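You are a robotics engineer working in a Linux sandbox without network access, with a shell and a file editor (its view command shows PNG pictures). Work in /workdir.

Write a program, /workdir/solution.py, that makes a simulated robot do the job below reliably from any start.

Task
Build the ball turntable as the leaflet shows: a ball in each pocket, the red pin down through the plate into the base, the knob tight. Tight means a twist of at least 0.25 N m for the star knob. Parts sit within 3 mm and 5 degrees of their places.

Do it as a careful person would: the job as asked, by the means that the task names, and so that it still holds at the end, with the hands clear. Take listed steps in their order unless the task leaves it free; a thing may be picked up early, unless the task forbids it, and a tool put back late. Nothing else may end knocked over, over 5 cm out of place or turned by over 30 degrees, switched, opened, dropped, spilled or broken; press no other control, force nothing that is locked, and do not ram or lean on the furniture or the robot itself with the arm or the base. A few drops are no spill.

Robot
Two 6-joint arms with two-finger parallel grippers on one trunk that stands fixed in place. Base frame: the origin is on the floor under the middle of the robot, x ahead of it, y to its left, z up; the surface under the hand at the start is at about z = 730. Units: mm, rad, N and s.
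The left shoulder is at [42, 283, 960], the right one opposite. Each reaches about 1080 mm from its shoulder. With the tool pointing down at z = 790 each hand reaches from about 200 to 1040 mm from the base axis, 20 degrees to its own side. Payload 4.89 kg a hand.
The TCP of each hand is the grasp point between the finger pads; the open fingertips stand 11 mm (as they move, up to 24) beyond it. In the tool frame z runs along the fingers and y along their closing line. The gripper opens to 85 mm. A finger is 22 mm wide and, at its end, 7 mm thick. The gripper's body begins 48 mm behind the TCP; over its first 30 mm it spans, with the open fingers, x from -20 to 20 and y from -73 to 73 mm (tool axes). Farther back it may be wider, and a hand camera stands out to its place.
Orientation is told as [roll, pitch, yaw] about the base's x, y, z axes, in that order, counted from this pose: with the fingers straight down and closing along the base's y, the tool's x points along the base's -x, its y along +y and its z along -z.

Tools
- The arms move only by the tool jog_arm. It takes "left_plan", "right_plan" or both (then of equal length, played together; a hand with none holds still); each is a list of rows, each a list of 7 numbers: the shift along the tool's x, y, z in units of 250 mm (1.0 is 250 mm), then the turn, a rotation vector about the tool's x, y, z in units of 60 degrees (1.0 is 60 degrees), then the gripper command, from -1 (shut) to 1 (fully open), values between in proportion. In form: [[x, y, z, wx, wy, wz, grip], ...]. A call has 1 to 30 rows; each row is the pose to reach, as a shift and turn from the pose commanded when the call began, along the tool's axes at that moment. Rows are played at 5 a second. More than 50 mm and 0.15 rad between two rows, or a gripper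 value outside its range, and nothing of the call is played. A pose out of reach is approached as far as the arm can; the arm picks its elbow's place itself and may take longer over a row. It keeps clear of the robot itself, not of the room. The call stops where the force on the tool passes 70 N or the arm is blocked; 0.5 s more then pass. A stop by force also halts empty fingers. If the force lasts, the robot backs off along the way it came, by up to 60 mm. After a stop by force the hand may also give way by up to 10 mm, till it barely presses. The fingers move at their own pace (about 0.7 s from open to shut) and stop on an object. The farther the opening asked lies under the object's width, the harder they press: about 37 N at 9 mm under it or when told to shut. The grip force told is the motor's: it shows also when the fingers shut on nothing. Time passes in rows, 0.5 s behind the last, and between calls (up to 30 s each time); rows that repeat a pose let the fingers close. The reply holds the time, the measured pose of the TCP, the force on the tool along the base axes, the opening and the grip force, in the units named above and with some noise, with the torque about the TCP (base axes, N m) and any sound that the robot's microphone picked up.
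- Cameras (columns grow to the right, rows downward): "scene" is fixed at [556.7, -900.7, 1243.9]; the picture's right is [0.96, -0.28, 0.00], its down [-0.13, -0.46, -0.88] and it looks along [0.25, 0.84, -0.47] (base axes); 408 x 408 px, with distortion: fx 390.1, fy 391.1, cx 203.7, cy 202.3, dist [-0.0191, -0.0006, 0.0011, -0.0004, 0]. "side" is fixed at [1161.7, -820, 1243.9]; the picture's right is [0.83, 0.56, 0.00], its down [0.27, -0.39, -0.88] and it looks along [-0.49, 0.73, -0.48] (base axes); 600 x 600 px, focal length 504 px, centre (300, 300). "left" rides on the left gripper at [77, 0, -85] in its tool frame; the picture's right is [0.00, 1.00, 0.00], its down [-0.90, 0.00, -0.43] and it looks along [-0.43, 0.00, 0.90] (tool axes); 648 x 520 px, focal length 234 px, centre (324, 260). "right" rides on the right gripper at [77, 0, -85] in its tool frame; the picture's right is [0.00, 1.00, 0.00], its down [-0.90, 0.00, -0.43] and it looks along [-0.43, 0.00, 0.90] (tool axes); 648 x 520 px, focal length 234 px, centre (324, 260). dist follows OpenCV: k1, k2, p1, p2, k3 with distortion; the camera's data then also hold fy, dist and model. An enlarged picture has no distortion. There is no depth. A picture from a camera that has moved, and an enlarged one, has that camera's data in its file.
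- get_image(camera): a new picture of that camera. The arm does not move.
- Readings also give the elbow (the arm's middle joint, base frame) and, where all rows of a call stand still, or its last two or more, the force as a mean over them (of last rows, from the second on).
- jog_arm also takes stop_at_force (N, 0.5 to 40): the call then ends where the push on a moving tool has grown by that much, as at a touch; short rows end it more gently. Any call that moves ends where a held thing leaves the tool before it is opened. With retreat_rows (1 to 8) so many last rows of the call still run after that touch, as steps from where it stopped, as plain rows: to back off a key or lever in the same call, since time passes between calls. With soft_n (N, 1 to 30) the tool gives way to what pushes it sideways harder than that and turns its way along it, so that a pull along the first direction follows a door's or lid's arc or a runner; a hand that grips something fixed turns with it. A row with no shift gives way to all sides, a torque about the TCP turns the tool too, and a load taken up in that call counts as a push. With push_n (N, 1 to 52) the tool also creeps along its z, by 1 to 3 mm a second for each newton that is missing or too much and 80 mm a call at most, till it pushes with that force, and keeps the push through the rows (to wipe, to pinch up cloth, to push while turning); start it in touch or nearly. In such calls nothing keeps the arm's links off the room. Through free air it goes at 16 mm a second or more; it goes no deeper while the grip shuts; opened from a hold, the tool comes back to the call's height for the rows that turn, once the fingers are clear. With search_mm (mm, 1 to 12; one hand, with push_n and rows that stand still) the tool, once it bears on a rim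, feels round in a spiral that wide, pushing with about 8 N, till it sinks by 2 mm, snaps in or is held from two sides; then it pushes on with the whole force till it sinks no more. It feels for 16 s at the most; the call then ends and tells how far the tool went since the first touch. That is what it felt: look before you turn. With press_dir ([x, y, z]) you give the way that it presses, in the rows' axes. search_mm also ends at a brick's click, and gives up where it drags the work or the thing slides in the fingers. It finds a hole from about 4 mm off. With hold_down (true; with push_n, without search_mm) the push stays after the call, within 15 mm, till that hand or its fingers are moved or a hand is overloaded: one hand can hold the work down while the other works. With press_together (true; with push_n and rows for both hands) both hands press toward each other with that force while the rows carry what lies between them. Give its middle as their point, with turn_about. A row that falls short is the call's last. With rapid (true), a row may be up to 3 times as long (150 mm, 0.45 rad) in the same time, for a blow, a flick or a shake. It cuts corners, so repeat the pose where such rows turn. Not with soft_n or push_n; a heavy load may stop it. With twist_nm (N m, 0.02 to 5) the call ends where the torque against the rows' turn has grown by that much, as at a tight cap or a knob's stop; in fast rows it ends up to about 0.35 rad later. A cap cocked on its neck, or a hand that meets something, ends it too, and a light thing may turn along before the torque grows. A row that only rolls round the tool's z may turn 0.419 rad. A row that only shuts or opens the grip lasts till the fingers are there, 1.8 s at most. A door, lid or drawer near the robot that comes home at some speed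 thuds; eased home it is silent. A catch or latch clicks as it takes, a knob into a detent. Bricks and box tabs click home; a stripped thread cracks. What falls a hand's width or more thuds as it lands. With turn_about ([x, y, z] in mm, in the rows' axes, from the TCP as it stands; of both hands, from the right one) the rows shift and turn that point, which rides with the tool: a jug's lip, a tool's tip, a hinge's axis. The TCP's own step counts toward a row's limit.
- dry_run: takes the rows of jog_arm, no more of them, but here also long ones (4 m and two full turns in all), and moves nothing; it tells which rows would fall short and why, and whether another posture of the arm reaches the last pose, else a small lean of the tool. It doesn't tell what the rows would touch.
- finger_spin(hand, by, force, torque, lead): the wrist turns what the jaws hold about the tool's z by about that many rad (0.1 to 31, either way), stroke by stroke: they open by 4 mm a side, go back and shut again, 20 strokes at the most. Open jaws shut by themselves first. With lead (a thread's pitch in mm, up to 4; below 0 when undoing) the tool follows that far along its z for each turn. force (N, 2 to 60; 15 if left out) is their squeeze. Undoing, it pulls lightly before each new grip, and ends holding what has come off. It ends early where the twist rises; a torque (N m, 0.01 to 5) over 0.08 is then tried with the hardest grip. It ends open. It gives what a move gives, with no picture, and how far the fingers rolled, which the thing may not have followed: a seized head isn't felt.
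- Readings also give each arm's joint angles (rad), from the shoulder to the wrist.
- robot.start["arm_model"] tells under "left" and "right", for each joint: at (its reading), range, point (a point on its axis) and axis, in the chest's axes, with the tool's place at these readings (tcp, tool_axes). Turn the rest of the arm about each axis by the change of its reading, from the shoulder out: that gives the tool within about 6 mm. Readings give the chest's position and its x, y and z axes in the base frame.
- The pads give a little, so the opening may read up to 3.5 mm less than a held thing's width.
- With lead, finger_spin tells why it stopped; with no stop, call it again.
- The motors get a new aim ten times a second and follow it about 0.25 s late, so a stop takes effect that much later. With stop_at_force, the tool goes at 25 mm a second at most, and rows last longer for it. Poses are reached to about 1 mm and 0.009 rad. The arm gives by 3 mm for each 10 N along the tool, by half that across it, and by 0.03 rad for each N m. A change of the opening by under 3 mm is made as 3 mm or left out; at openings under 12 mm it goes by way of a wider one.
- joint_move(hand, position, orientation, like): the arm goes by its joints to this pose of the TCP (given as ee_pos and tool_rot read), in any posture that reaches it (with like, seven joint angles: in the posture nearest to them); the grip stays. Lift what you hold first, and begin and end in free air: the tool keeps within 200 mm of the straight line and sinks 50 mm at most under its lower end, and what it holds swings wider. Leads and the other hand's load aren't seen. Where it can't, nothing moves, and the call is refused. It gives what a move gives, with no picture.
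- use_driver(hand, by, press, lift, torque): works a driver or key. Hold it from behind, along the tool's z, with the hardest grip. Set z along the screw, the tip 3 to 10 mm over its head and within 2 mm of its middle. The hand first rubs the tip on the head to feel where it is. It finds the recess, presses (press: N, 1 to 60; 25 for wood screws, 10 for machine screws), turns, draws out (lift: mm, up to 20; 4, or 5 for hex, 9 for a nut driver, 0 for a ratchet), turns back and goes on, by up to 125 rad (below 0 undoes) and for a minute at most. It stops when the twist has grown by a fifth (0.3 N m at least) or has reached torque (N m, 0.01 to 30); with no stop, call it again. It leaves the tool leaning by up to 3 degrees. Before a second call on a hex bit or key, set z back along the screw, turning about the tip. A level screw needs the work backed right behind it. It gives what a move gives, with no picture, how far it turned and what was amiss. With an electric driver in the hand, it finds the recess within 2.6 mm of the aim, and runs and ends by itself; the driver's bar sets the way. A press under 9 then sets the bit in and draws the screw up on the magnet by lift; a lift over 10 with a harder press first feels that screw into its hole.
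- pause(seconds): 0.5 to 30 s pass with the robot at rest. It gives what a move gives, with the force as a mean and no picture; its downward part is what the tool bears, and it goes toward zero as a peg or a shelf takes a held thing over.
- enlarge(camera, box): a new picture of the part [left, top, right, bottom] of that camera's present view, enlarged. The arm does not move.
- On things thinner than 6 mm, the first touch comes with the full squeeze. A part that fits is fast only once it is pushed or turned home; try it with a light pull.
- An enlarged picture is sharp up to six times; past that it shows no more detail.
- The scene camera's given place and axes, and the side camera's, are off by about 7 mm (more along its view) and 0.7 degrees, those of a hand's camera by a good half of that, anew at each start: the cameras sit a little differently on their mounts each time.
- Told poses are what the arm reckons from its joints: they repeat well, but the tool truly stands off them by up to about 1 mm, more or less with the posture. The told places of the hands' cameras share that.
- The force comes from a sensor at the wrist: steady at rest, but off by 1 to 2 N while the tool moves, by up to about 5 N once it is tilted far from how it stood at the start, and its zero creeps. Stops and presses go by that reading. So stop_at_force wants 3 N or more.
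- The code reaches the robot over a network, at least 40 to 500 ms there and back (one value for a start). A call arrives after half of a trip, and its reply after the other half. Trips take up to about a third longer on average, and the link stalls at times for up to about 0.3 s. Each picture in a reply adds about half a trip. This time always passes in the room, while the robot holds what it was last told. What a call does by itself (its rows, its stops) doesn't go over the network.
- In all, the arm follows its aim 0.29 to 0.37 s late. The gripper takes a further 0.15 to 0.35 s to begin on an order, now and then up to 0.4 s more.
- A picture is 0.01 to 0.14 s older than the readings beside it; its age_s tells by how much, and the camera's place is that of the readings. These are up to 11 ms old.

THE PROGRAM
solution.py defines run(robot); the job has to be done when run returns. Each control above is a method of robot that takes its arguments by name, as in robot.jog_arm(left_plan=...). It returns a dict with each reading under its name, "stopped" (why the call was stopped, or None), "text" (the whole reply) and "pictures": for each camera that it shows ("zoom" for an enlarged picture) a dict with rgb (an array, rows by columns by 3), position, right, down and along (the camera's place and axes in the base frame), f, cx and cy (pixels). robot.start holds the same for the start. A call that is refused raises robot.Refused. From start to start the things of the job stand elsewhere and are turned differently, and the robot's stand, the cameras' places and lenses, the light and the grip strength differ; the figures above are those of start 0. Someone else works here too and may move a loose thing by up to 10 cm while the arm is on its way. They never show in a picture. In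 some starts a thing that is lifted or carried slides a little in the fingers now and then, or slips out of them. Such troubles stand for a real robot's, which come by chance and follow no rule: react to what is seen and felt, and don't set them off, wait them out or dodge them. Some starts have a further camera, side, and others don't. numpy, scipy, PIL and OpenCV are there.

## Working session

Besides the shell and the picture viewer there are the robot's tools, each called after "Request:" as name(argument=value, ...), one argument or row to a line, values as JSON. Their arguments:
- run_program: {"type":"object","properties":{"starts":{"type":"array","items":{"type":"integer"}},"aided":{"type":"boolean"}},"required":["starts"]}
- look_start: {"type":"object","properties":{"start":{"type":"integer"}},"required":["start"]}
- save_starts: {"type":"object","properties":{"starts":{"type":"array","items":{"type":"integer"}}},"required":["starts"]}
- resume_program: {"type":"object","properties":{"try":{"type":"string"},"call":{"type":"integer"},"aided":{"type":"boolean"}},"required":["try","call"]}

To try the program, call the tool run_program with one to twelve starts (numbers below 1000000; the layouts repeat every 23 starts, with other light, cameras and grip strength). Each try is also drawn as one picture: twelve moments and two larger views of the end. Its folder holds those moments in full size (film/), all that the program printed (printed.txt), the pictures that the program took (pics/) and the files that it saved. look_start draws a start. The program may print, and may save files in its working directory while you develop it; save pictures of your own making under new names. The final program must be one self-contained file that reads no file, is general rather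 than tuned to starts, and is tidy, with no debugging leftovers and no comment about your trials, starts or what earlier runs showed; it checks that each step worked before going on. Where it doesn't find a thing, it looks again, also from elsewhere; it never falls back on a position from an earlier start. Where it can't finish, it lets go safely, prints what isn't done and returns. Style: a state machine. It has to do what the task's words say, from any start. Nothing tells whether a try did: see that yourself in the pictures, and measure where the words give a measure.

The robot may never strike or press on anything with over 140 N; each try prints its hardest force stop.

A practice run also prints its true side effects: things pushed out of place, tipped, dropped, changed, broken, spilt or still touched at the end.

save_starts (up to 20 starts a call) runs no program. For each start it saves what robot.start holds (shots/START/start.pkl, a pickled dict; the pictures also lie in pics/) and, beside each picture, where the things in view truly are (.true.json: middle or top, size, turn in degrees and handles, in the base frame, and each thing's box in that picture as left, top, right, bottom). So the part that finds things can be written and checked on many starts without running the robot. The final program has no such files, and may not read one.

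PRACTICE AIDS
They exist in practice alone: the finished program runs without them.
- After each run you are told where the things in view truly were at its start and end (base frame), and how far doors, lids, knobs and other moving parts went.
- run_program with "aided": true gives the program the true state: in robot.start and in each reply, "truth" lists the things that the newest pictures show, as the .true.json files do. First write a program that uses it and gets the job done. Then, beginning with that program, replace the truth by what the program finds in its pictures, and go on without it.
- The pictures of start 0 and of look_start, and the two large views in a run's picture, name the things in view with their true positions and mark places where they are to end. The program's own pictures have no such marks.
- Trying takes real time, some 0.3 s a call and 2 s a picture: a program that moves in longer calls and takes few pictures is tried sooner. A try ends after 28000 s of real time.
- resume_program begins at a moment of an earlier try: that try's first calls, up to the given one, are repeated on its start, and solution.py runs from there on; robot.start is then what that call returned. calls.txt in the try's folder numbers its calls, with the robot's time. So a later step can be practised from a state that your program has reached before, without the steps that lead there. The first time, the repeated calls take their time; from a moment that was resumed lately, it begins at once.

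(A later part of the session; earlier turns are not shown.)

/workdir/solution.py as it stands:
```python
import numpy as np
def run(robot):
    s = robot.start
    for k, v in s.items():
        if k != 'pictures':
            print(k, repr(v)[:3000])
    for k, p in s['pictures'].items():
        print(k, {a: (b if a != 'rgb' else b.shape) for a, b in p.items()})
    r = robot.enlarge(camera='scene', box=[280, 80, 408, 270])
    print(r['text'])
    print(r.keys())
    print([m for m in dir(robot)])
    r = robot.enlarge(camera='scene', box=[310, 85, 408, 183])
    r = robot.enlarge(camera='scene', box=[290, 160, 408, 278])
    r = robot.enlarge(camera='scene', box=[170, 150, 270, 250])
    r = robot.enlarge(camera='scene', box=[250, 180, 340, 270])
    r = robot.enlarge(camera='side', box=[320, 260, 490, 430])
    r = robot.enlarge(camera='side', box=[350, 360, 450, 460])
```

View /workdir/runs/002_start0/pics/001_zoom.png

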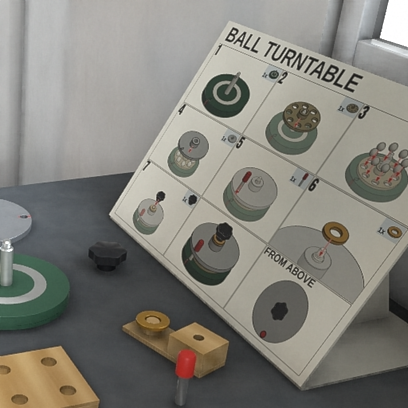

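View /workdir/runs/002_start0/pics/006_zoom.png

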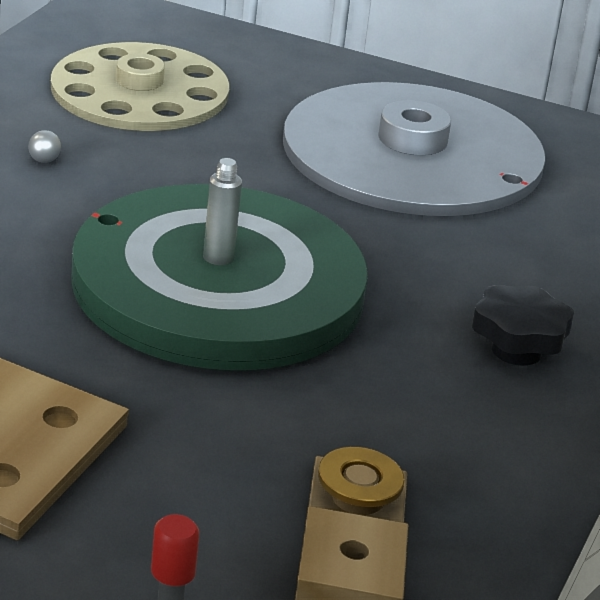

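View /workdir/runs/002_start0/pics/007_zoom.png

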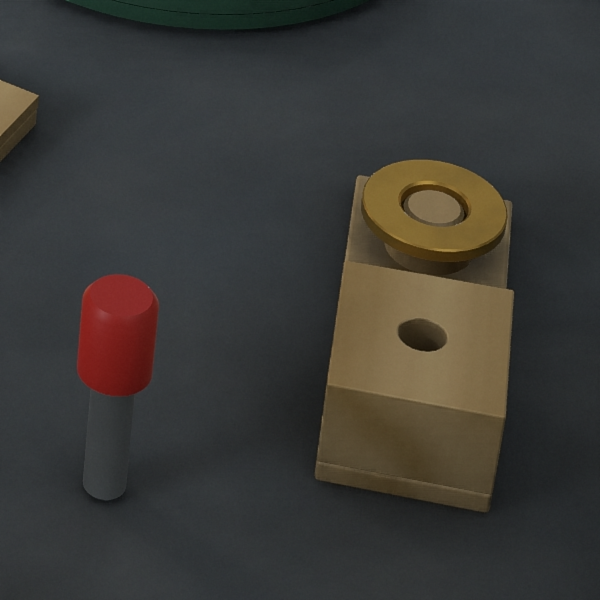

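View /workdir/runs/002_start0/film.png

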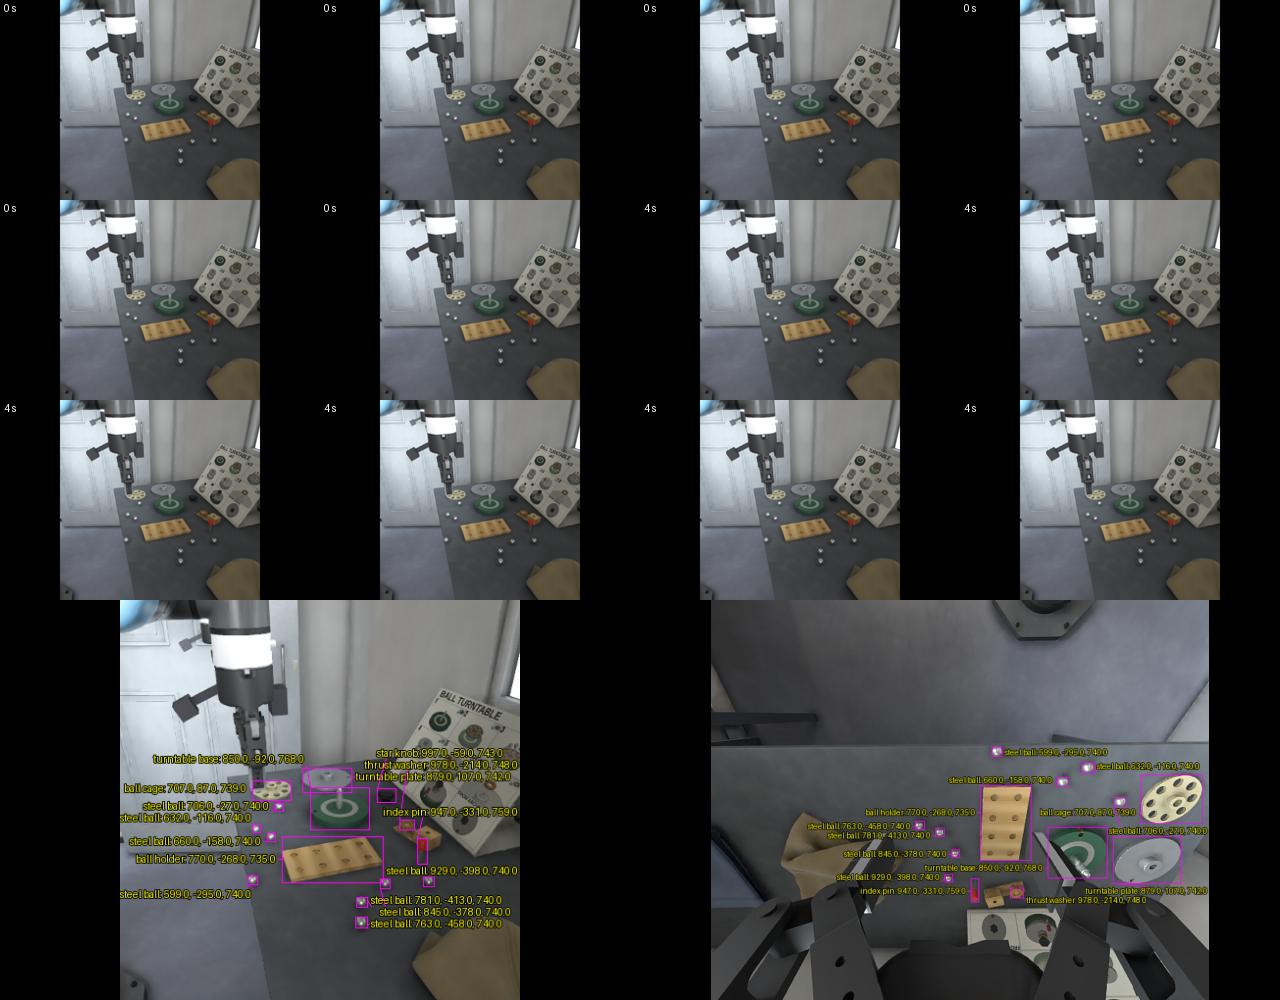

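```bash
cd /workdir; cat > show.py <<'EOF'
import pickle, json, glob, numpy as np, cv2
from PIL import Image
ims=[]
for s in range(12):
    st=pickle.load(open(f'shots/{s}/start.pkl','rb'))
    things={}
    allt=[]
    for f in glob.glob(f'shots/{s}/pics/*.true.json'):
        for t in json.load(open(f))['things']:
            key=(t['name'],tuple(t['centre']))
            things[key]=t
    print('start',s, list(st['pictures']), st['left_ee_pos'], st['right_ee_pos'], st['chest position'])
    balls=[]
    for k,t in sorted(things.items()):
        if 'steel' in k[0]: balls.append((tuple(int(x) for x in t['centre']),int(t['size'][0])))
        else: print('   ',t['name'],t['centre'],t['size'],t['yaw'],t['tilt'],t['foot_top_z'])
    print('   balls',len(balls),balls)
    ims.append(st['pictures']['scene']['rgb'])
for k in range(2):
    m=np.vstack([np.hstack(ims[k*6+i*3:k*6+i*3+3]) for i in range(2)])
    Image.fromarray(m).save(f'pics/m{k}.png')
EOF
python3 show.py
```

```text
start 0 ['scene', 'right', 'left', 'side'] [608.2, 211.7, 1016.2] [612.1, -363.3, 1003.0] [-0.3, 0.2, 960.1]
    ball cage [707.0, 87.0, 739.0] [112.0, 112.0, 18.0] 8.0 0 [730.0, 748.0]
    ball holder [770.0, -268.0, 735.0] [96.0, 196.0, 10.0] -90.0 0 [730.0, 740.0]
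    index pin [947.0, -331.0, 759.0] [17.0, 17.0, 59.0] 84.0 0 [730.0, 789.0]
    star knob [997.0, -59.0, 743.0] [45.0, 45.0, 27.0] -117.0 0 [730.0, 757.0]
    thrust washer [978.0, -214.0, 748.0] [36.0, 36.0, 4.0] 19.0 0 [746.0, 750.0]
    turntable base [850.0, -92.0, 768.0] [150.0, 150.0, 76.0] -90.0 0 [730.0, 806.0]
    turntable plate [879.0, 107.0, 742.0] [150.0, 149.0, 24.0] 79.0 0 [730.0, 754.0]
   balls 8 [((599, -295, 740), 19), ((632, -116, 740), 19), ((660, -158, 740), 19), ((706, -27, 740), 19), ((763, -458, 740), 19), ((781, -413, 740), 19), ((845, -378, 740), 19), ((929, -398, 740), 19)]
start 1 ['scene', 'right', 'left', 'side'] [666.9, 212.5, 1012.4] [562.5, -322.5, 1037.2] [-0.2, -0.0, 960.0]
    ball cage [661.0, 116.0, 739.0] [112.0, 112.0, 18.0] 24.0 0 [730.0, 748.0]
    ball holder [771.0, -261.0, 735.0] [96.0, 196.0, 10.0] -93.0 0 [730.0, 740.0]
    index pin [742.0, -423.0, 759.0] [17.0, 17.0, 59.0] 15.0 0 [730.0, 789.0]
    star knob [666.0, -24.0, 743.0] [45.0, 45.0, 27.0] -80.0 0 [730.0, 757.0]
    thrust washer [958.0, -209.0, 748.0] [36.0, 36.0, 4.0] -2.0 0 [746.0, 750.0]
    turntable base [850.0, -92.0, 768.0] [150.0, 150.0, 76.0] -90.0 0 [730.0, 806.0]
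    turntable plate [903.0, 109.0, 742.0] [150.0, 149.0, 24.0] -12.0 0 [730.0, 754.0]
   balls 8 [((622, -262, 740), 19), ((696, -372, 740), 19), ((734, -70, 740), 19), ((744, -374, 740), 19), ((837, -389, 740), 19), ((855, -434, 740), 19), ((918, -404, 740), 19), ((991, -89, 740), 19)]
start 2 ['scene', 'right', 'left', 'side'] [683.5, 358.0, 1028.3] [547.5, -118.6, 1052.4] [0.1, 0.0, 959.9]
    ball cage [682.0, 279.0, 739.0] [112.0, 112.0, 18.0] 71.0 0 [730.0, 748.0]
    ball holder [770.0, -117.0, 735.0] [96.0, 196.0, 10.0] -90.0 0 [730.0, 740.0]
    index pin [703.0, -210.0, 759.0] [17.0, 17.0, 59.0] 39.0 0 [730.0, 789.0]
    star knob [669.0, -11.0, 743.0] [45.0, 45.0, 27.0] -59.0 0 [730.0, 757.0]
    thrust washer [920.0, -102.0, 748.0] [36.0, 36.0, 4.0] -5.0 0 [746.0, 750.0]
    turntable base [850.0, 58.0, 768.0] [150.0, 150.0, 76.0] -90.0 0 [730.0, 806.0]
    turntable plate [919.0, 241.0, 742.0] [150.0, 149.0, 24.0] -102.0 0 [730.0, 754.0]
   balls 8 [((636, 126, 740), 19), ((704, 61, 740), 19), ((741, 20, 740), 19), ((793, -277, 740), 19), ((995, -235, 740), 19), ((1002, 4, 740), 19), ((1009, -161, 740), 19), ((1012, -36, 740), 19)]
start 3 ['scene', 'right', 'left', 'side'] [703.9, 355.1, 1001.5] [651.7, -254.9, 989.5] [0.0, 0.0, 960.0]
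    ball cage [651.0, 128.0, 739.0] [112.0, 112.0, 18.0] -169.0 0 [730.0, 748.0]
    ball holder [770.0, -218.0, 735.0] [96.0, 196.0, 10.0] -90.0 0 [730.0, 740.0]
    index pin [969.0, -124.0, 759.0] [17.0, 17.0, 59.0] 62.0 0 [730.0, 789.0]
    pin block [910.0, -221.0, 745.0] [110.0, 40.0, 30.0] -85.0 0 [730.0, 760.0]
    star knob [716.0, -51.0, 743.0] [45.0, 45.0, 27.0] 126.0 0 [730.0, 757.0]
    thrust washer [907.0, -191.0, 748.0] [36.0, 36.0, 4.0] 5.0 0 [746.0, 750.0]
    turntable base [850.0, -42.0, 768.0] [150.0, 150.0, 76.0] -90.0 0 [730.0, 806.0]
    turntable plate [853.0, 141.0, 742.0] [150.0, 149.0, 24.0] -175.0 0 [730.0, 754.0]
   balls 8 [((624, -108, 740), 19), ((638, -202, 740), 19), ((648, -26, 740), 19), ((672, -113, 740), 19), ((758, -324, 740), 19), ((853, -399, 740), 19), ((936, -336, 740), 19), ((972, -20, 740), 19)]
start 4 ['scene', 'right', 'left', 'side'] [551.7, 95.8, 998.5] [523.7, -286.2, 1036.5] [0.1, 0.3, 960.0]
    ball cage [663.0, 51.0, 739.0] [112.0, 112.0, 18.0] 65.0 0 [730.0, 748.0]
    ball holder [770.0, -268.0, 735.0] [96.0, 196.0, 10.0] -90.0 0 [730.0, 740.0]
    index pin [988.0, -59.0, 759.0] [17.0, 17.0, 59.0] 143.0 0 [730.0, 789.0]
    star knob [899.0, -410.0, 743.0] [45.0, 45.0, 27.0] 139.0 0 [730.0, 757.0]
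    thrust washer [922.0, -268.0, 748.0] [36.0, 36.0, 4.0] -9.0 0 [746.0, 750.0]
    turntable base [850.0, -92.0, 768.0] [150.0, 150.0, 76.0] -90.0 0 [730.0, 806.0]
    turntable plate [863.0, 106.0, 742.0] [150.0, 149.0, 24.0] 110.0 0 [730.0, 754.0]
   balls 8 [((657, -91, 740), 19), ((665, -131, 740), 19), ((706, -385, 740), 19), ((745, -125, 740), 19), ((829, -378, 740), 19), ((974, -309, 740), 19), ((976, -169, 740), 19), ((1014, -370, 740), 19)]
start 5 ['scene', 'right', 'left', 'side'] [593.1, 162.1, 1039.8] [586.0, -296.0, 1043.6] [0.1, -0.0, 960.0]
    ball cage [663.0, 19.0, 739.0] [112.0, 112.0, 18.0] 112.0 0 [730.0, 748.0]
    ball holder [770.0, -268.0, 735.0] [96.0, 196.0, 10.0] -90.0 0 [730.0, 740.0]
    index pin [964.0, -143.0, 759.0] [17.0, 17.0, 59.0] 166.0 0 [730.0, 789.0]
    star knob [596.0, -249.0, 743.0] [45.0, 45.0, 27.0] 53.0 0 [730.0, 757.0]
    thrust washer [918.0, -223.0, 748.0] [36.0, 36.0, 4.0] 8.0 0 [746.0, 750.0]
    turntable plate [895.0, 98.0, 742.0] [150.0, 149.0, 24.0] -65.0 0 [730.0, 754.0]
   balls 8 [((630, -358, 740), 19), ((682, -152, 740), 19), ((684, -102, 740), 19), ((689, -413, 740), 19), ((701, -352, 740), 19), ((797, -367, 740), 19), ((828, -419, 740), 19), ((995, -342, 740), 19)]
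start 6 ['scene', 'right', 'left', 'side'] [633.0, 214.0, 1031.4] [637.4, -240.4, 1035.4] [-0.1, -0.1, 960.0]
    ball cage [714.0, 151.0, 739.0] [112.0, 112.0, 18.0] -177.0 0 [730.0, 748.0]
    ball holder [770.0, -218.0, 735.0] [96.0, 196.0, 10.0] -90.0 0 [730.0, 740.0]
    index pin [778.0, -325.0, 759.0] [17.0, 17.0, 59.0] 103.0 0 [730.0, 789.0]
    pin block [914.0, -249.0, 745.0] [110.0, 40.0, 30.0] -82.0 0 [730.0, 760.0]
    star knob [644.0, 24.0, 743.0] [45.0, 45.0, 27.0] -16.0 0 [730.0, 757.0]
    thrust washer [910.0, -220.0, 748.0] [36.0, 36.0, 4.0] 8.0 0 [746.0, 750.0]
    turntable base [850.0, -42.0, 768.0] [150.0, 150.0, 76.0] -90.0 0 [730.0, 806.0]
    turntable plate [900.0, 167.0, 742.0] [150.0, 149.0, 24.0] 19.0 0 [730.0, 754.0]
   balls 8 [((629, -199, 740), 19), ((732, 42, 740), 19), ((904, -351, 740), 19), ((928, -149, 740), 19), ((976, -35, 740), 19), ((980, -154, 740), 19), ((1002, -361, 740), 19), ((1041, -253, 740), 19)]
start 7 ['scene', 'right', 'left', 'side'] [492.1, 268.8, 1078.0] [404.0, -580.5, 986.2] [0.0, 0.2, 960.0]
    ball cage [680.0, 213.0, 739.0] [112.0, 112.0, 18.0] 83.0 0 [730.0, 748.0]
    index pin [709.0, -2.0, 759.0] [17.0, 17.0, 59.0] -41.0 0 [730.0, 789.0]
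    star knob [689.0, 94.0, 743.0] [45.0, 45.0, 27.0] -68.0 0 [730.0, 757.0]
    thrust washer [964.0, -18.0, 748.0] [36.0, 36.0, 4.0] 0.0 0 [746.0, 750.0]
    turntable plate [905.0, 255.0, 742.0] [150.0, 149.0, 24.0] -74.0 0 [730.0, 754.0]
   balls 8 [((628, 7, 740), 19), ((644, -47, 740), 19), ((835, -209, 740), 19), ((911, -134, 740), 19), ((915, -86, 740), 19), ((979, -225, 740), 19), ((986, 93, 740), 19), ((987, -161, 740), 19)]
start 8 ['scene', 'right', 'left', 'side'] [516.3, 216.5, 1069.2] [541.7, -142.7, 1051.2] [-0.0, 0.1, 960.1]
    ball cage [697.0, 151.0, 739.0] [112.0, 112.0, 18.0] 88.0 0 [730.0, 748.0]
    ball holder [770.0, -117.0, 735.0] [96.0, 196.0, 10.0] -90.0 0 [730.0, 740.0]
    index pin [896.0, -277.0, 759.0] [17.0, 17.0, 59.0] 16.0 0 [730.0, 789.0]
    star knob [607.0, 12.0, 743.0] [45.0, 45.0, 27.0] -118.0 0 [730.0, 757.0]
    thrust washer [911.0, -88.0, 748.0] [36.0, 36.0, 4.0] 14.0 0 [746.0, 750.0]
    turntable plate [880.0, 253.0, 742.0] [150.0, 149.0, 24.0] -64.0 0 [730.0, 754.0]
   balls 8 [((664, -13, 740), 19), ((667, -257, 740), 19), ((688, 34, 740), 19), ((747, -23, 740), 19), ((857, -262, 740), 19), ((892, -204, 740), 19), ((978, -56, 740), 19), ((987, -135, 740), 19)]
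start 9 ['scene', 'right', 'left', 'side'] [562.4, 249.1, 1033.0] [601.0, -219.2, 1047.4] [0.1, -0.0, 960.0]
    ball cage [674.0, 182.0, 739.0] [112.0, 112.0, 18.0] 5.0 0 [730.0, 748.0]
    ball holder [770.0, -218.0, 735.0] [96.0, 196.0, 10.0] -90.0 0 [730.0, 740.0]
    index pin [778.0, -353.0, 759.0] [17.0, 17.0, 59.0] 88.0 0 [730.0, 789.0]
    star knob [711.0, 76.0, 743.0] [45.0, 45.0, 27.0] 6.0 0 [730.0, 757.0]
    thrust washer [933.0, -210.0, 748.0] [36.0, 36.0, 4.0] -1.0 0 [746.0, 750.0]
    turntable base [850.0, -42.0, 768.0] [150.0, 150.0, 76.0] -90.0 0 [730.0, 806.0]
    turntable plate [851.0, 146.0, 742.0] [150.0, 149.0, 24.0] -16.0 0 [730.0, 754.0]
   balls 8 [((623, -198, 740), 19), ((636, -305, 740), 19), ((659, -15, 740), 19), ((727, 14, 740), 19), ((748, -311, 740), 19), ((811, -277, 740), 19), ((836, -324, 740), 19), ((911, -145, 740), 19)]
start 10 ['scene', 'right', 'left', 'side'] [632.0, 173.7, 996.7] [505.4, -242.2, 1039.8] [-0.0, -0.2, 960.2]
    ball cage [711.0, 165.0, 739.0] [112.0, 112.0, 18.0] 16.0 0 [730.0, 748.0]
    ball holder [770.0, -268.0, 735.0] [96.0, 196.0, 10.0] -90.0 0 [730.0, 740.0]
    index pin [694.0, -178.0, 759.0] [17.0, 17.0, 59.0] -131.0 0 [730.0, 789.0]
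    star knob [647.0, -75.0, 743.0] [45.0, 45.0, 27.0] 128.0 0 [730.0, 757.0]
    thrust washer [939.0, -229.0, 748.0] [36.0, 36.0, 4.0] 23.0 0 [746.0, 750.0]
    turntable base [850.0, -92.0, 768.0] [150.0, 150.0, 76.0] -90.0 0 [730.0, 806.0]
    turntable plate [904.0, 107.0, 742.0] [150.0, 149.0, 24.0] 53.0 0 [730.0, 754.0]
   balls 8 [((699, -365, 740), 19), ((710, -32, 740), 19), ((718, -133, 740), 19), ((746, 21, 740), 19), ((755, -432, 740), 19), ((767, -376, 740), 19), ((860, -367, 740), 19), ((947, -380, 740), 19)]
start 11 ['scene', 'right', 'left', 'side'] [528.4, 186.7, 1069.5] [531.1, -179.3, 1044.9] [-0.1, 0.0, 959.9]
    ball cage [771.0, 269.0, 739.0] [112.0, 112.0, 18.0] 16.0 0 [730.0, 748.0]
    ball holder [770.0, -117.0, 735.0] [96.0, 196.0, 10.0] -90.0 0 [730.0, 740.0]
    index pin [754.0, -51.0, 759.0] [17.0, 17.0, 59.0] 75.0 0 [730.0, 789.0]
    star knob [704.0, -245.0, 743.0] [45.0, 45.0, 27.0] 60.0 0 [730.0, 757.0]
    thrust washer [928.0, -81.0, 748.0] [36.0, 36.0, 4.0] 0.0 0 [746.0, 750.0]
    turntable plate [937.0, 266.0, 742.0] [150.0, 149.0, 24.0] -86.0 0 [730.0, 754.0]
   balls 8 [((635, 11, 740), 19), ((660, 159, 740), 19), ((683, 94, 740), 19), ((734, 49, 740), 19), ((787, -210, 740), 19), ((835, -300, 740), 19), ((898, -124, 740), 19), ((992, -116, 740), 19)]
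```

View /workdir/pics/m0.png

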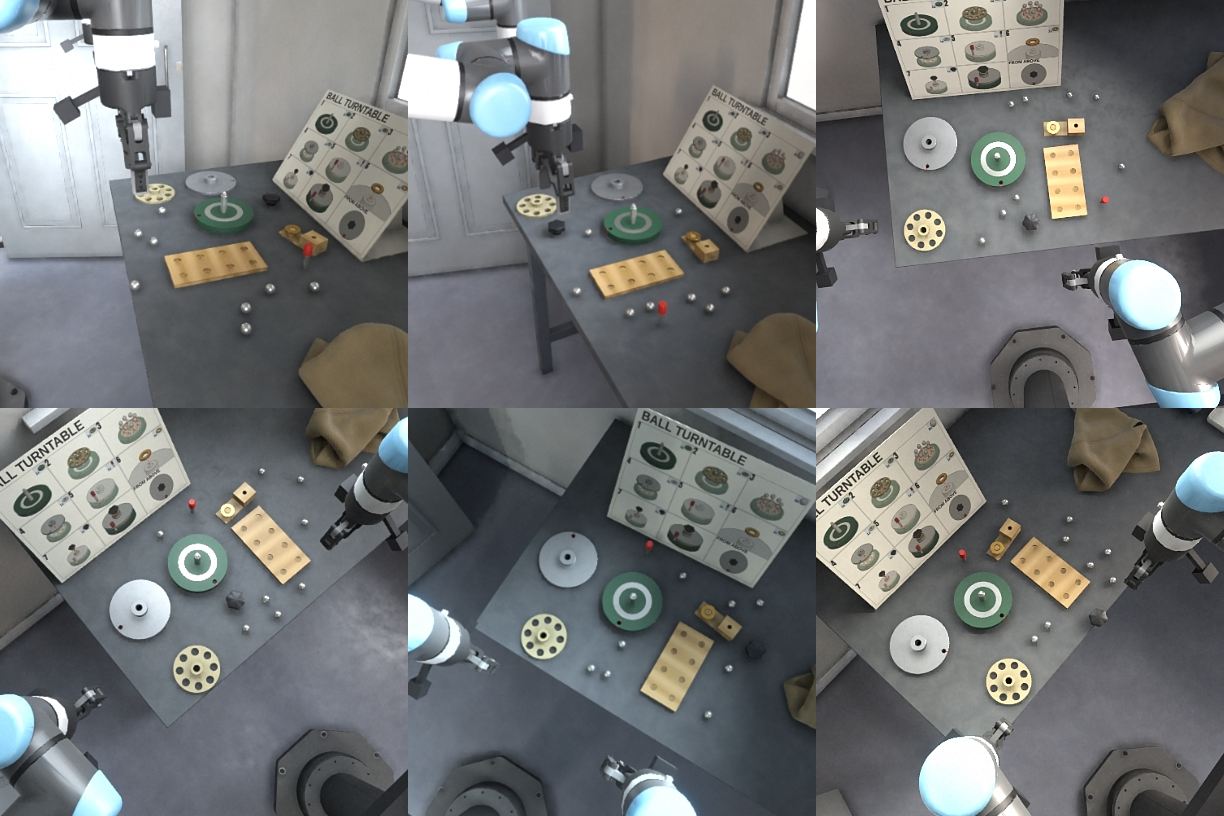

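View /workdir/pics/m1.png

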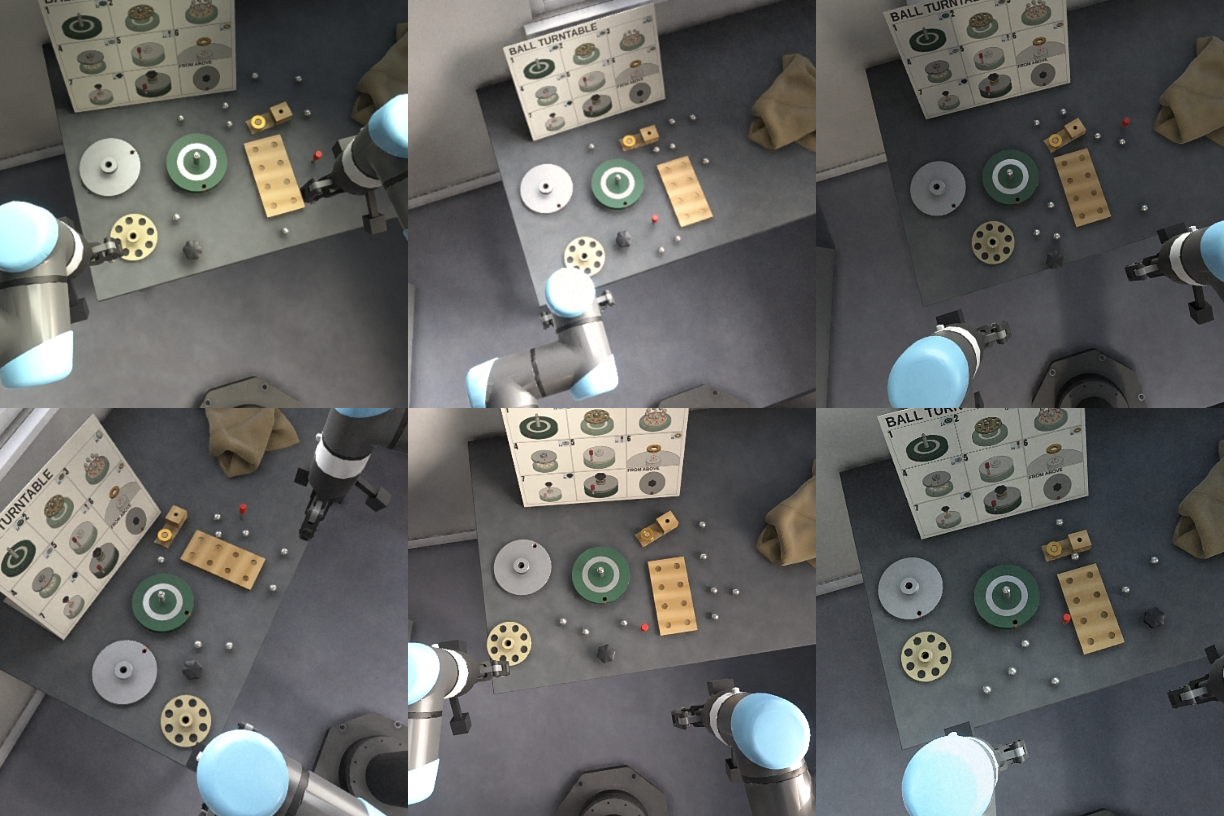

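```bash
cd /workdir; cat > chk.py <<'EOF'
import pickle, numpy as np
for s in range(12):
    st=pickle.load(open(f'shots/{s}/start.pkl','rb'))
    am=st['arm_model']
    print(s, am['left']['point'][0], am['right']['point'][0], np.round(am['left']['at'],2), np.round(am['right']['at'],2), st['left_tool_rot'], st['right_tool_rot'])
    for k,p in st['pictures'].items():
        if k in('scene','side','left'): print('    ',k,p['position'],p['along'],p['f'],p['rgb'].shape,p.get('dist'))
EOF
python3 chk.py | cut -c1-200
mkdir -p dev; cat > dev/exlib.py <<'EOF'
import numpy as np, time
from scipy.spatial.transform import Rotation as Rot
R0 = np.diag([-1., 1., -1.])
def rpy(r): return Rot.from_euler('xyz', r).as_matrix() @ R0
def ori(yaw=0, pitch=0, roll=0): return rpy(np.radians([roll, pitch, yaw]))
class Ex:
    def __init__(s, robot):
        s.r = robot; s.last = robot.start; s.g = {'left': 1., 'right': 1.}
    def pose(s, h): return np.array(s.last[h + '_ee_pos']), rpy(s.last[h + '_tool_rot'])
    def go(s, h, p, R=None, w=None, step=45, hold=0, **kw):
        p0, Ra = s.pose(h)
        if R is None: R = Ra
        if w is not None: s.g[h] = w / 42.5 - 1
        d = Ra.T @ (np.array(p, float) - p0); rv = Rot.from_matrix(Ra.T @ R).as_rotvec()
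        n = int(max(1, np.ceil(np.linalg.norm(d) / step), np.ceil(np.linalg.norm(rv) / .14)))
        rows = [[*(d * k / n / 250), *(rv * k / n / np.radians(60)), s.g[h]] for k in range(1, n + 1)]
        rows += [rows[-1]] * hold
        t = time.time()
        s.last = s.r.jog_arm(**{h + '_plan': [[float(x) for x in r] for r in rows]}, **kw)
        p1, R1 = s.pose(h)
        print(h, 'go', np.round(p, 1), 'err', np.round(p1 - p, 2), np.round(Rot.from_matrix(R1 @ R.T).as_rotvec(), 4), 'w', s.last[h + '_width'], 'F', s.last[h + '_ft_force'], 'stop', s.last['stopped'], list(s.last.get('pictures', {})), 't', s.last['t'], round(time.time() - t, 1))
        return s.last
EOF
cat dev/exlib.py > solution.py; cat >> solution.py <<'EOF'
def run(robot):
    e = Ex(robot)
    r = e.go('right', [900, -150, 1000], ori(0, -25))
    print(r['text'])
    robot.enlarge(camera='right', box=[174, 100, 474, 341])
    r = e.go('right', [830, -92, 860], ori(0, 0))
    r = e.go('right', [830, -92, 860], ori(0, 0))
    r = e.go('right', [830, -92, 860], ori(0, 0))
    r = e.go('right', [830, -92, 860], ori(0, 0), w=19, hold=5)
    r = robot.get_image(camera='right'); print(r['text'])
    r = e.go('right', [760, -420, 900], ori(35, 0), w=19, hold=2)
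    robot.enlarge(camera='side', box=[140, 130, 360, 350])
    r = e.go('right', [760, -420, 900], ori(125, 0), w=19, hold=2)
    robot.enlarge(camera='side', box=[140, 130, 360, 350])
    r = e.go('right', [760, -420, 900], ori(125, 0), w=85, hold=5)
    robot.enlarge(camera='side', box=[140, 130, 360, 350])
    print(robot.dry_run(right_plan=[[0,0,0,0,0,3,1]])['text'])
EOF
```

```text
0 [60.0, 420.0, 0.0] [60.0, -420.0, 0.0] [0.13 0.23 0.   1.64 1.87 1.57 0.13] [-0.14  0.17  0.    1.75  1.92  1.57 -0.14] [0.0, 0.0, 0.0] [0.0, 0.0, 0.0]
     scene [ 556.7 -900.7 1243.9] [ 0.248   0.8444 -0.4749] 390.1 (408, 408, 3) [-0.0191 -0.0006  0.0011 -0.0004  0.    ]
     left [ 530.7  212.4 1100.7] [ 4.303e-01  8.000e-04 -9.027e-01] 233.5 (520, 648, 3) None
     side [1161.7 -820.  1243.9] [-0.4928  0.7278 -0.4769] 503.8 (600, 600, 3) None
1 [60.0, 420.0, 0.0] [60.0, -420.0, 0.0] [0.12 0.36 0.   1.48 1.84 1.57 0.12] [-0.07  0.04  0.    1.81  1.84  1.57 -0.07] [0.0, 0.0, 0.0] [0.0, 0.0, 0.0]
     scene [  306.8 -1094.9  1529.1] [ 0.3644  0.7661 -0.5295] 535.1 (408, 408, 3) [-0.0191 -0.0006  0.0011 -0.0004  0.    ]
     left [ 589.6  212.8 1096.9] [ 0.4309 -0.     -0.9024] 233.5 (520, 648, 3) None
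     side [1090.7 -871.2 1198.5] [-0.4111  0.8072 -0.4236] 537.6 (600, 600, 3) None
2 [60.0, 420.0, 0.0] [60.0, -420.0, 0.0] [-0.12  0.31  0.    1.5   1.81  1.57 -0.11] [0.32 0.18 0.   1.61 1.79 1.57 0.32] [0.002, 0.0, 0.002] [0.0, -0.002, 0.0]
     scene [ 626.3   14.6 1798.8] [ 0.0834 -0.0107 -0.9965] 389.1 (408, 408, 3) [-0.0191 -0.0006  0.0011 -0.0004  0.    ]
     left [ 606.7  357.3 1112.7] [ 0.431   0.0036 -0.9024] 233.5 (520, 648, 3) None
     side [ 381.7 -714.2 1259.3] [ 0.3704  0.8128 -0.4495] 569.1 (600, 600, 3) None
3 [60.0, 420.0, 0.0] [60.0, -420.0, 0.0] [-0.11  0.38  0.    1.48  1.86  1.57 -0.11] [0.05 0.31 0.   1.6  1.92 1.57 0.05] [0.0, -0.002, 0.0] [0.0, 0.0, 0.0]
     scene [ 581.3  171.4 1760.3] [ 0.1638 -0.142  -0.9762] 421.5 (408, 408, 3) [-0.0191 -0.0006  0.0011 -0.0004  0.    ]
     left [ 627.6  354.5 1086. ] [ 4.311e-01 -1.000e-04 -9.024e-01] 233.5 (520, 648, 3) None
     side [ 482.4 -850.4 1118.6] [ 0.271   0.9083 -0.3187] 590.7 (600, 600, 3) None
4 [60.0, 420.0, 0.0] [60.0, -420.0, 0.0] [0.35 0.25 0.   1.67 1.91 1.57 0.35] [ 0.   -0.03  0.    1.88  1.84  1.57 -0.  ] [0.0, 0.0, 0.002] [-0.002, 0.002, 0.0]
     scene [ 604.1 -175.  1777.4] [ 0.1818  0.1083 -0.9774] 424.5 (408, 408, 3) [-0.0191 -0.0006  0.0011 -0.0004  0.    ]
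     left [ 474.8   96.1 1083.1] [ 0.4298  0.001  -0.9029] 233.5 (520, 648, 3) None
     side [  288.5 -1187.1  1323.1] [ 0.3619  0.8541 -0.3735] 808.9 (600, 600, 3) None
5 [60.0, 420.0, 0.0] [60.0, -420.0, 0.0] [0.22 0.23 0.   1.58 1.81 1.57 0.22] [-0.02  0.1   0.    1.72  1.82  1.57 -0.02] [0.0, 0.0, 0.0] [-0.002, 0.0, 0.0]
     scene [ 582.6   78.1 1765.8] [ 0.1647 -0.1874 -0.9684] 414.6 (408, 408, 3) [-0.0191 -0.0006  0.0011 -0.0004  0.    ]
     left [ 515.8  162.3 1124.2] [ 4.308e-01 -9.000e-04 -9.024e-01] 233.5 (520, 648, 3) None
     side [ 542.  -954.4 1130.8] [ 0.2214  0.9206 -0.3218] 626.5 (600, 600, 3) None
6 [60.0, 420.0, 0.0] [60.0, -420.0, 0.0] [0.12 0.27 0.   1.55 1.82 1.57 0.12] [0.08 0.26 0.   1.55 1.81 1.57 0.08] [0.0, 0.0, 0.0] [0.0, 0.0, 0.0]
     scene [ 504.7   43.  1776.4] [ 0.2335 -0.0654 -0.9702] 443.7 (408, 408, 3) [-0.0191 -0.0006  0.0011 -0.0004  0.    ]
     left [ 555.5  213.9 1115.6] [ 4.303e-01  2.000e-04 -9.027e-01] 233.5 (520, 648, 3) None
     side [  143.6 -1119.8  1202. ] [ 0.4944  0.8323 -0.2509] 806.0 (600, 600, 3) None
7 [60.0, 420.0, 0.0] [60.0, -420.0, 0.0] [ 0.04 -0.12  0.    1.85  1.73  1.57  0.04] [-0.8  -0.26  0.    2.2   1.94  1.57 -0.8 ] [0.0, 0.0, 0.0] [0.0, 0.0, 0.0]
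     scene [ 348.4  243.  2170.8] [ 0.302  -0.1052 -0.9475] 535.1 (408, 408, 3) [-0.0191 -0.0006  0.0011 -0.0004  0.    ]
     left [ 415.2  269.  1162.3] [ 4.312e-01 -3.000e-04 -9.023e-01] 233.5 (520, 648, 3) None
     side [ 102.3  652.2 1122. ] [ 0.6995 -0.6612 -0.2713] 568.6 (600, 600, 3) None
8 [60.0, 420.0, 0.0] [60.0, -420.0, 0.0] [ 0.15 -0.01  0.    1.77  1.76  1.57  0.15] [0.28 0.14 0.   1.66 1.8  1.57 0.28] [0.0, 0.0, -0.002] [0.0, 0.0, 0.0]
     scene [ 588.2  102.7 1768.2] [ 0.1804 -0.0541 -0.9821] 391.8 (408, 408, 3) [-0.0191 -0.0006  0.0011 -0.0004  0.    ]
     left [ 436.8  216.4 1152.6] [ 0.4289 -0.0015 -0.9033] 233.5 (520, 648, 3) None
     side [ 504.4 -786.4 1086.8] [ 0.2764  0.9207 -0.2756] 564.6 (600, 600, 3) None
9 [60.0, 420.0, 0.0] [60.0, -420.0, 0.0] [0.07 0.09 0.   1.76 1.85 1.57 0.07] [0.12 0.19 0.   1.61 1.8  1.57 0.12] [0.0, 0.0, 0.0] [0.0, 0.0, -0.002]
     scene [ 590.6  257.2 1697. ] [ 0.1573 -0.3317 -0.9302] 421.6 (408, 408, 3) [-0.0191 -0.0006  0.0011 -0.0004  0.    ]
     left [ 485.7  249.2 1117.5] [ 0.4304  0.0016 -0.9026] 233.5 (520, 648, 3) None
     side [  90.2 -540.9 1238.6] [ 0.6656  0.601  -0.4425] 572.2 (600, 600, 3) None
10 [60.0, 420.0, 0.0] [60.0, -420.0, 0.0] [0.19 0.33 0.   1.57 1.89 1.57 0.19] [ 0.1  -0.04  0.    1.88  1.84  1.57  0.1 ] [0.0, 0.0, 0.0] [0.0, 0.0, 0.0]
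     scene [ 587.8  -77.5 1777. ] [ 0.1557 -0.0242 -0.9875] 410.1 (408, 408, 3) [-0.0191 -0.0006  0.0011 -0.0004  0.    ]
     left [ 555.1  173.9 1081.1] [ 4.307e-01  3.000e-04 -9.026e-01] 233.5 (520, 648, 3) None
     side [ 250.2 -767.9 1192.9] [ 0.5324  0.7525 -0.3876] 581.1 (600, 600, 3) None
11 [60.0, 420.0, 0.0] [60.0, -420.0, 0.0] [0.2  0.05 0.   1.71 1.76 1.57 0.2 ] [0.22 0.07 0.   1.75 1.82 1.57 0.22] [0.0, 0.0, 0.0] [0.0, 0.0, 0.0]
     scene [ 553.7  113.2 1772.3] [ 0.2479 -0.0721 -0.9661] 468.1 (408, 408, 3) [-0.0191 -0.0006  0.0011 -0.0004  0.    ]
     left [ 451.9  186.6 1154.3] [ 4.306e-01 -5.000e-04 -9.025e-01] 233.5 (520, 648, 3) None
     side [ 296.6 -671.3 1227.2] [ 0.5042  0.7549 -0.4194] 661.9 (600, 600, 3) None
```

Request:
run_program(
  starts=[0],
)

```text
start 0: the program ran to its end; ended at 23 s after 14 calls; force stops 0; side effects: none; picture: runs/003_start0/film.png
truly, at the start (base frame, mm): ball cage middle [707.0, 87.0, 739.0], turned 8.0 degrees; steel ball middle [599.0, -295.0, 740.0], turned -1.0 degrees; steel ball middle [706.0, -27.0, 740.0], turned 142.0 degrees; steel ball middle [781.0, -413.0, 740.0], turned -150.0 degrees; steel ball middle [632.0, -116.0, 740.0], turned 65.0 degrees; steel ball middle [660.0, -158.0, 740.0], turned -80.0 degrees; steel ball middle [763.0, -458.0, 740.0], turned 72.0 degrees; steel ball middle [929.0, -398.0, 740.0], turned -89.0 degrees; steel ball middle [845.0, -378.0, 740.0], turned -158.0 degrees; turntable plate middle [879.0, 107.0, 742.0], turned 79.0 degrees; thrust washer middle [978.0, -214.0, 748.0], turned 19.0 degrees; index pin middle [947.0, -331.0, 759.0], turned 84.0 degrees; star knob middle [997.0, -59.0, 743.0], turned -117.0 degrees; ball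 holder middle [770.0, -268.0, 735.0], turned -90.0 degrees; turntable base middle [850.0, -92.0, 768.0], turned -90.0 degrees
truly, at the end (base frame, mm): ball cage middle [707.0, 87.0, 739.0], turned 8.0 degrees; steel ball middle [599.0, -295.0, 740.0], turned -1.0 degrees; steel ball middle [706.0, -27.0, 740.0], turned 142.0 degrees; steel ball middle [781.0, -413.0, 740.0], turned -150.0 degrees; steel ball middle [632.0, -116.0, 740.0], turned 65.0 degrees; steel ball middle [660.0, -158.0, 740.0], turned -80.0 degrees; steel ball middle [763.0, -458.0, 740.0], turned 72.0 degrees; steel ball middle [929.0, -398.0, 740.0], turned -89.0 degrees; steel ball middle [845.0, -378.0, 740.0], turned -158.0 degrees; turntable plate middle [879.0, 107.0, 742.0], turned 79.0 degrees; thrust washer middle [978.0, -214.0, 748.0], turned 19.0 degrees; index pin middle [947.0, -331.0, 759.0], turned 84.0 degrees; star knob middle [997.0, -59.0, 743.0], turned -117.0 degrees; ball holder middle [770.0, -268.0, 735.0], turned -90.0 degrees; pin block middle [988.0, -242.0, 745.0], turned -71.0 degrees; brown work shorts middle [910.0, -674.0, 755.0], its own corners (two of the hem, then the upper outer ends) [[939.0, -750.0, 731.0], [945.0, -609.0, 731.0], [915.0, -636.0, 763.0], [928.0, -675.0, 740.0]], the middle of its top edge [948.0, -571.0, 741.0], 25% lying open
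right go [ 900 -150 1000] err [ 0.4 -0.8 -0.7] [0.     0.0003 0.    ] w 85.1 F [0.0, 0.1, -0.2] stop None [] t 3.4 2.1
t: 3.4
left_ee_pos: [608.2, 211.6, 1016.4]
left_tool_rot: [0.0, 0.0, 0.0]
left_ft_force: [-0.5, -0.6, 0.4]
left_moment: [0.09, -0.08, -0.01]
left_width: 85.1
left_grip_force: 0.1
left_joint angles: [0.133, 0.229, 0.0, 1.642, 1.869, 1.571, 0.133]
left_elbow: [154.1, 399.8, 1374.1]
right_ee_pos: [900.4, -150.8, 999.3]
right_tool_rot: [0.0, -0.436, 0.0]
right_ft_force: [0.0, 0.1, -0.2]
right_moment: [0.01, 0.0, -0.01]
right_width: 85.1
right_grip_force: 0.1
right_joint angles: [0.178, 0.785, 0.0, 1.0, 2.215, 1.646, 0.162]
right_elbow: [354.0, -360.0, 1260.9]
right joints allow a turn about the tool's z of: [2.793, -3.142]
chest position: [-0.3, 0.2, 960.1]
chest axes: [[1.0, 0.0, 0.0], [0.0, 1.0, 0.0001], [0.0, -0.0001, 1.0]]
right go [830 -92 860] err [-1.   0.4  1.3] [ 0.    -0.004  0.   ] w 85.1 F [-0.1, 0.2, 0.6] stop None [] t 5.6 1.1
right go [830 -92 860] err [ 0.9  0.2 -0.4] [0.002 0.    0.   ] w 85.1 F [-0.1, -0.4, 0.6] stop None [] t 7.8 1.4
right go [830 -92 860] err [ 0.1  0.5 -0.2] [ 0.002 -0.002  0.   ] w 85.1 F [-0.1, 0.2, 0.4] stop None [] t 9.0 0.8
right go [830 -92 860] err [-0.3 -0.5 -0.2] [-0.007  0.007  0.   ] w 18.9 F [0.2, 0.2, 0.3] stop None [] t 11.1 1.3
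taken
right go [ 760 -420  900] err [-0.1  0.3 -0.8] [-0.001  -0.0056  0.0021] w 18.9 F [0.1, 0.2, -0.2] stop None [] t 14.6 2.2
right go [ 760 -420  900] err [-0.1  0.4 -0.3] [ 0.0046  0.0056 -0.0047] w 18.9 F [0.3, -0.1, 0.6] stop None [] t 18.8 2.8
right go [ 760 -420  900] err [ 0.1 -1.   0.2] [ 0.0023 -0.0033  0.0033] w 85.1 F [0.2, -0.3, -0.1] stop None [] t 21.5 1.6
every row is in reach
```

```bash
cd /workdir; ls runs/003_start0/pics; cat > dev/mont.py <<'EOF'
import sys
from PIL import Image
out, cols, *fs = sys.argv[1:]
cols=int(cols)
ims=[Image.open(f).convert('RGB') for f in fs]
w=max(i.width for i in ims); h=max(i.height for i in ims)
rows=(len(ims)+cols-1)//cols
m=Image.new('RGB',(w*cols,h*rows))
for k,i in enumerate(ims): m.paste(i,((k%cols)*w,(k//cols)*h))
if m.width>1950: m=m.resize((1950,int(m.height*1950/m.width)),Image.LANCZOS)
m.save(out)
EOF
cd runs/003_start0/pics; python3 ../../../dev/mont.py /workdir/pics/m.png 3 $(ls *.png | grep -v ^000)
```

```text
000_left.json
000_left.png
000_right.json
000_right.png
000_scene.json
000_scene.png
000_side.json
000_side.png
002_zoom.json
002_zoom.png
009_right.json
009_right.png
011_zoom.json
011_zoom.png
014_zoom.json
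014_zoom.png
016_zoom.json
016_zoom.png
```

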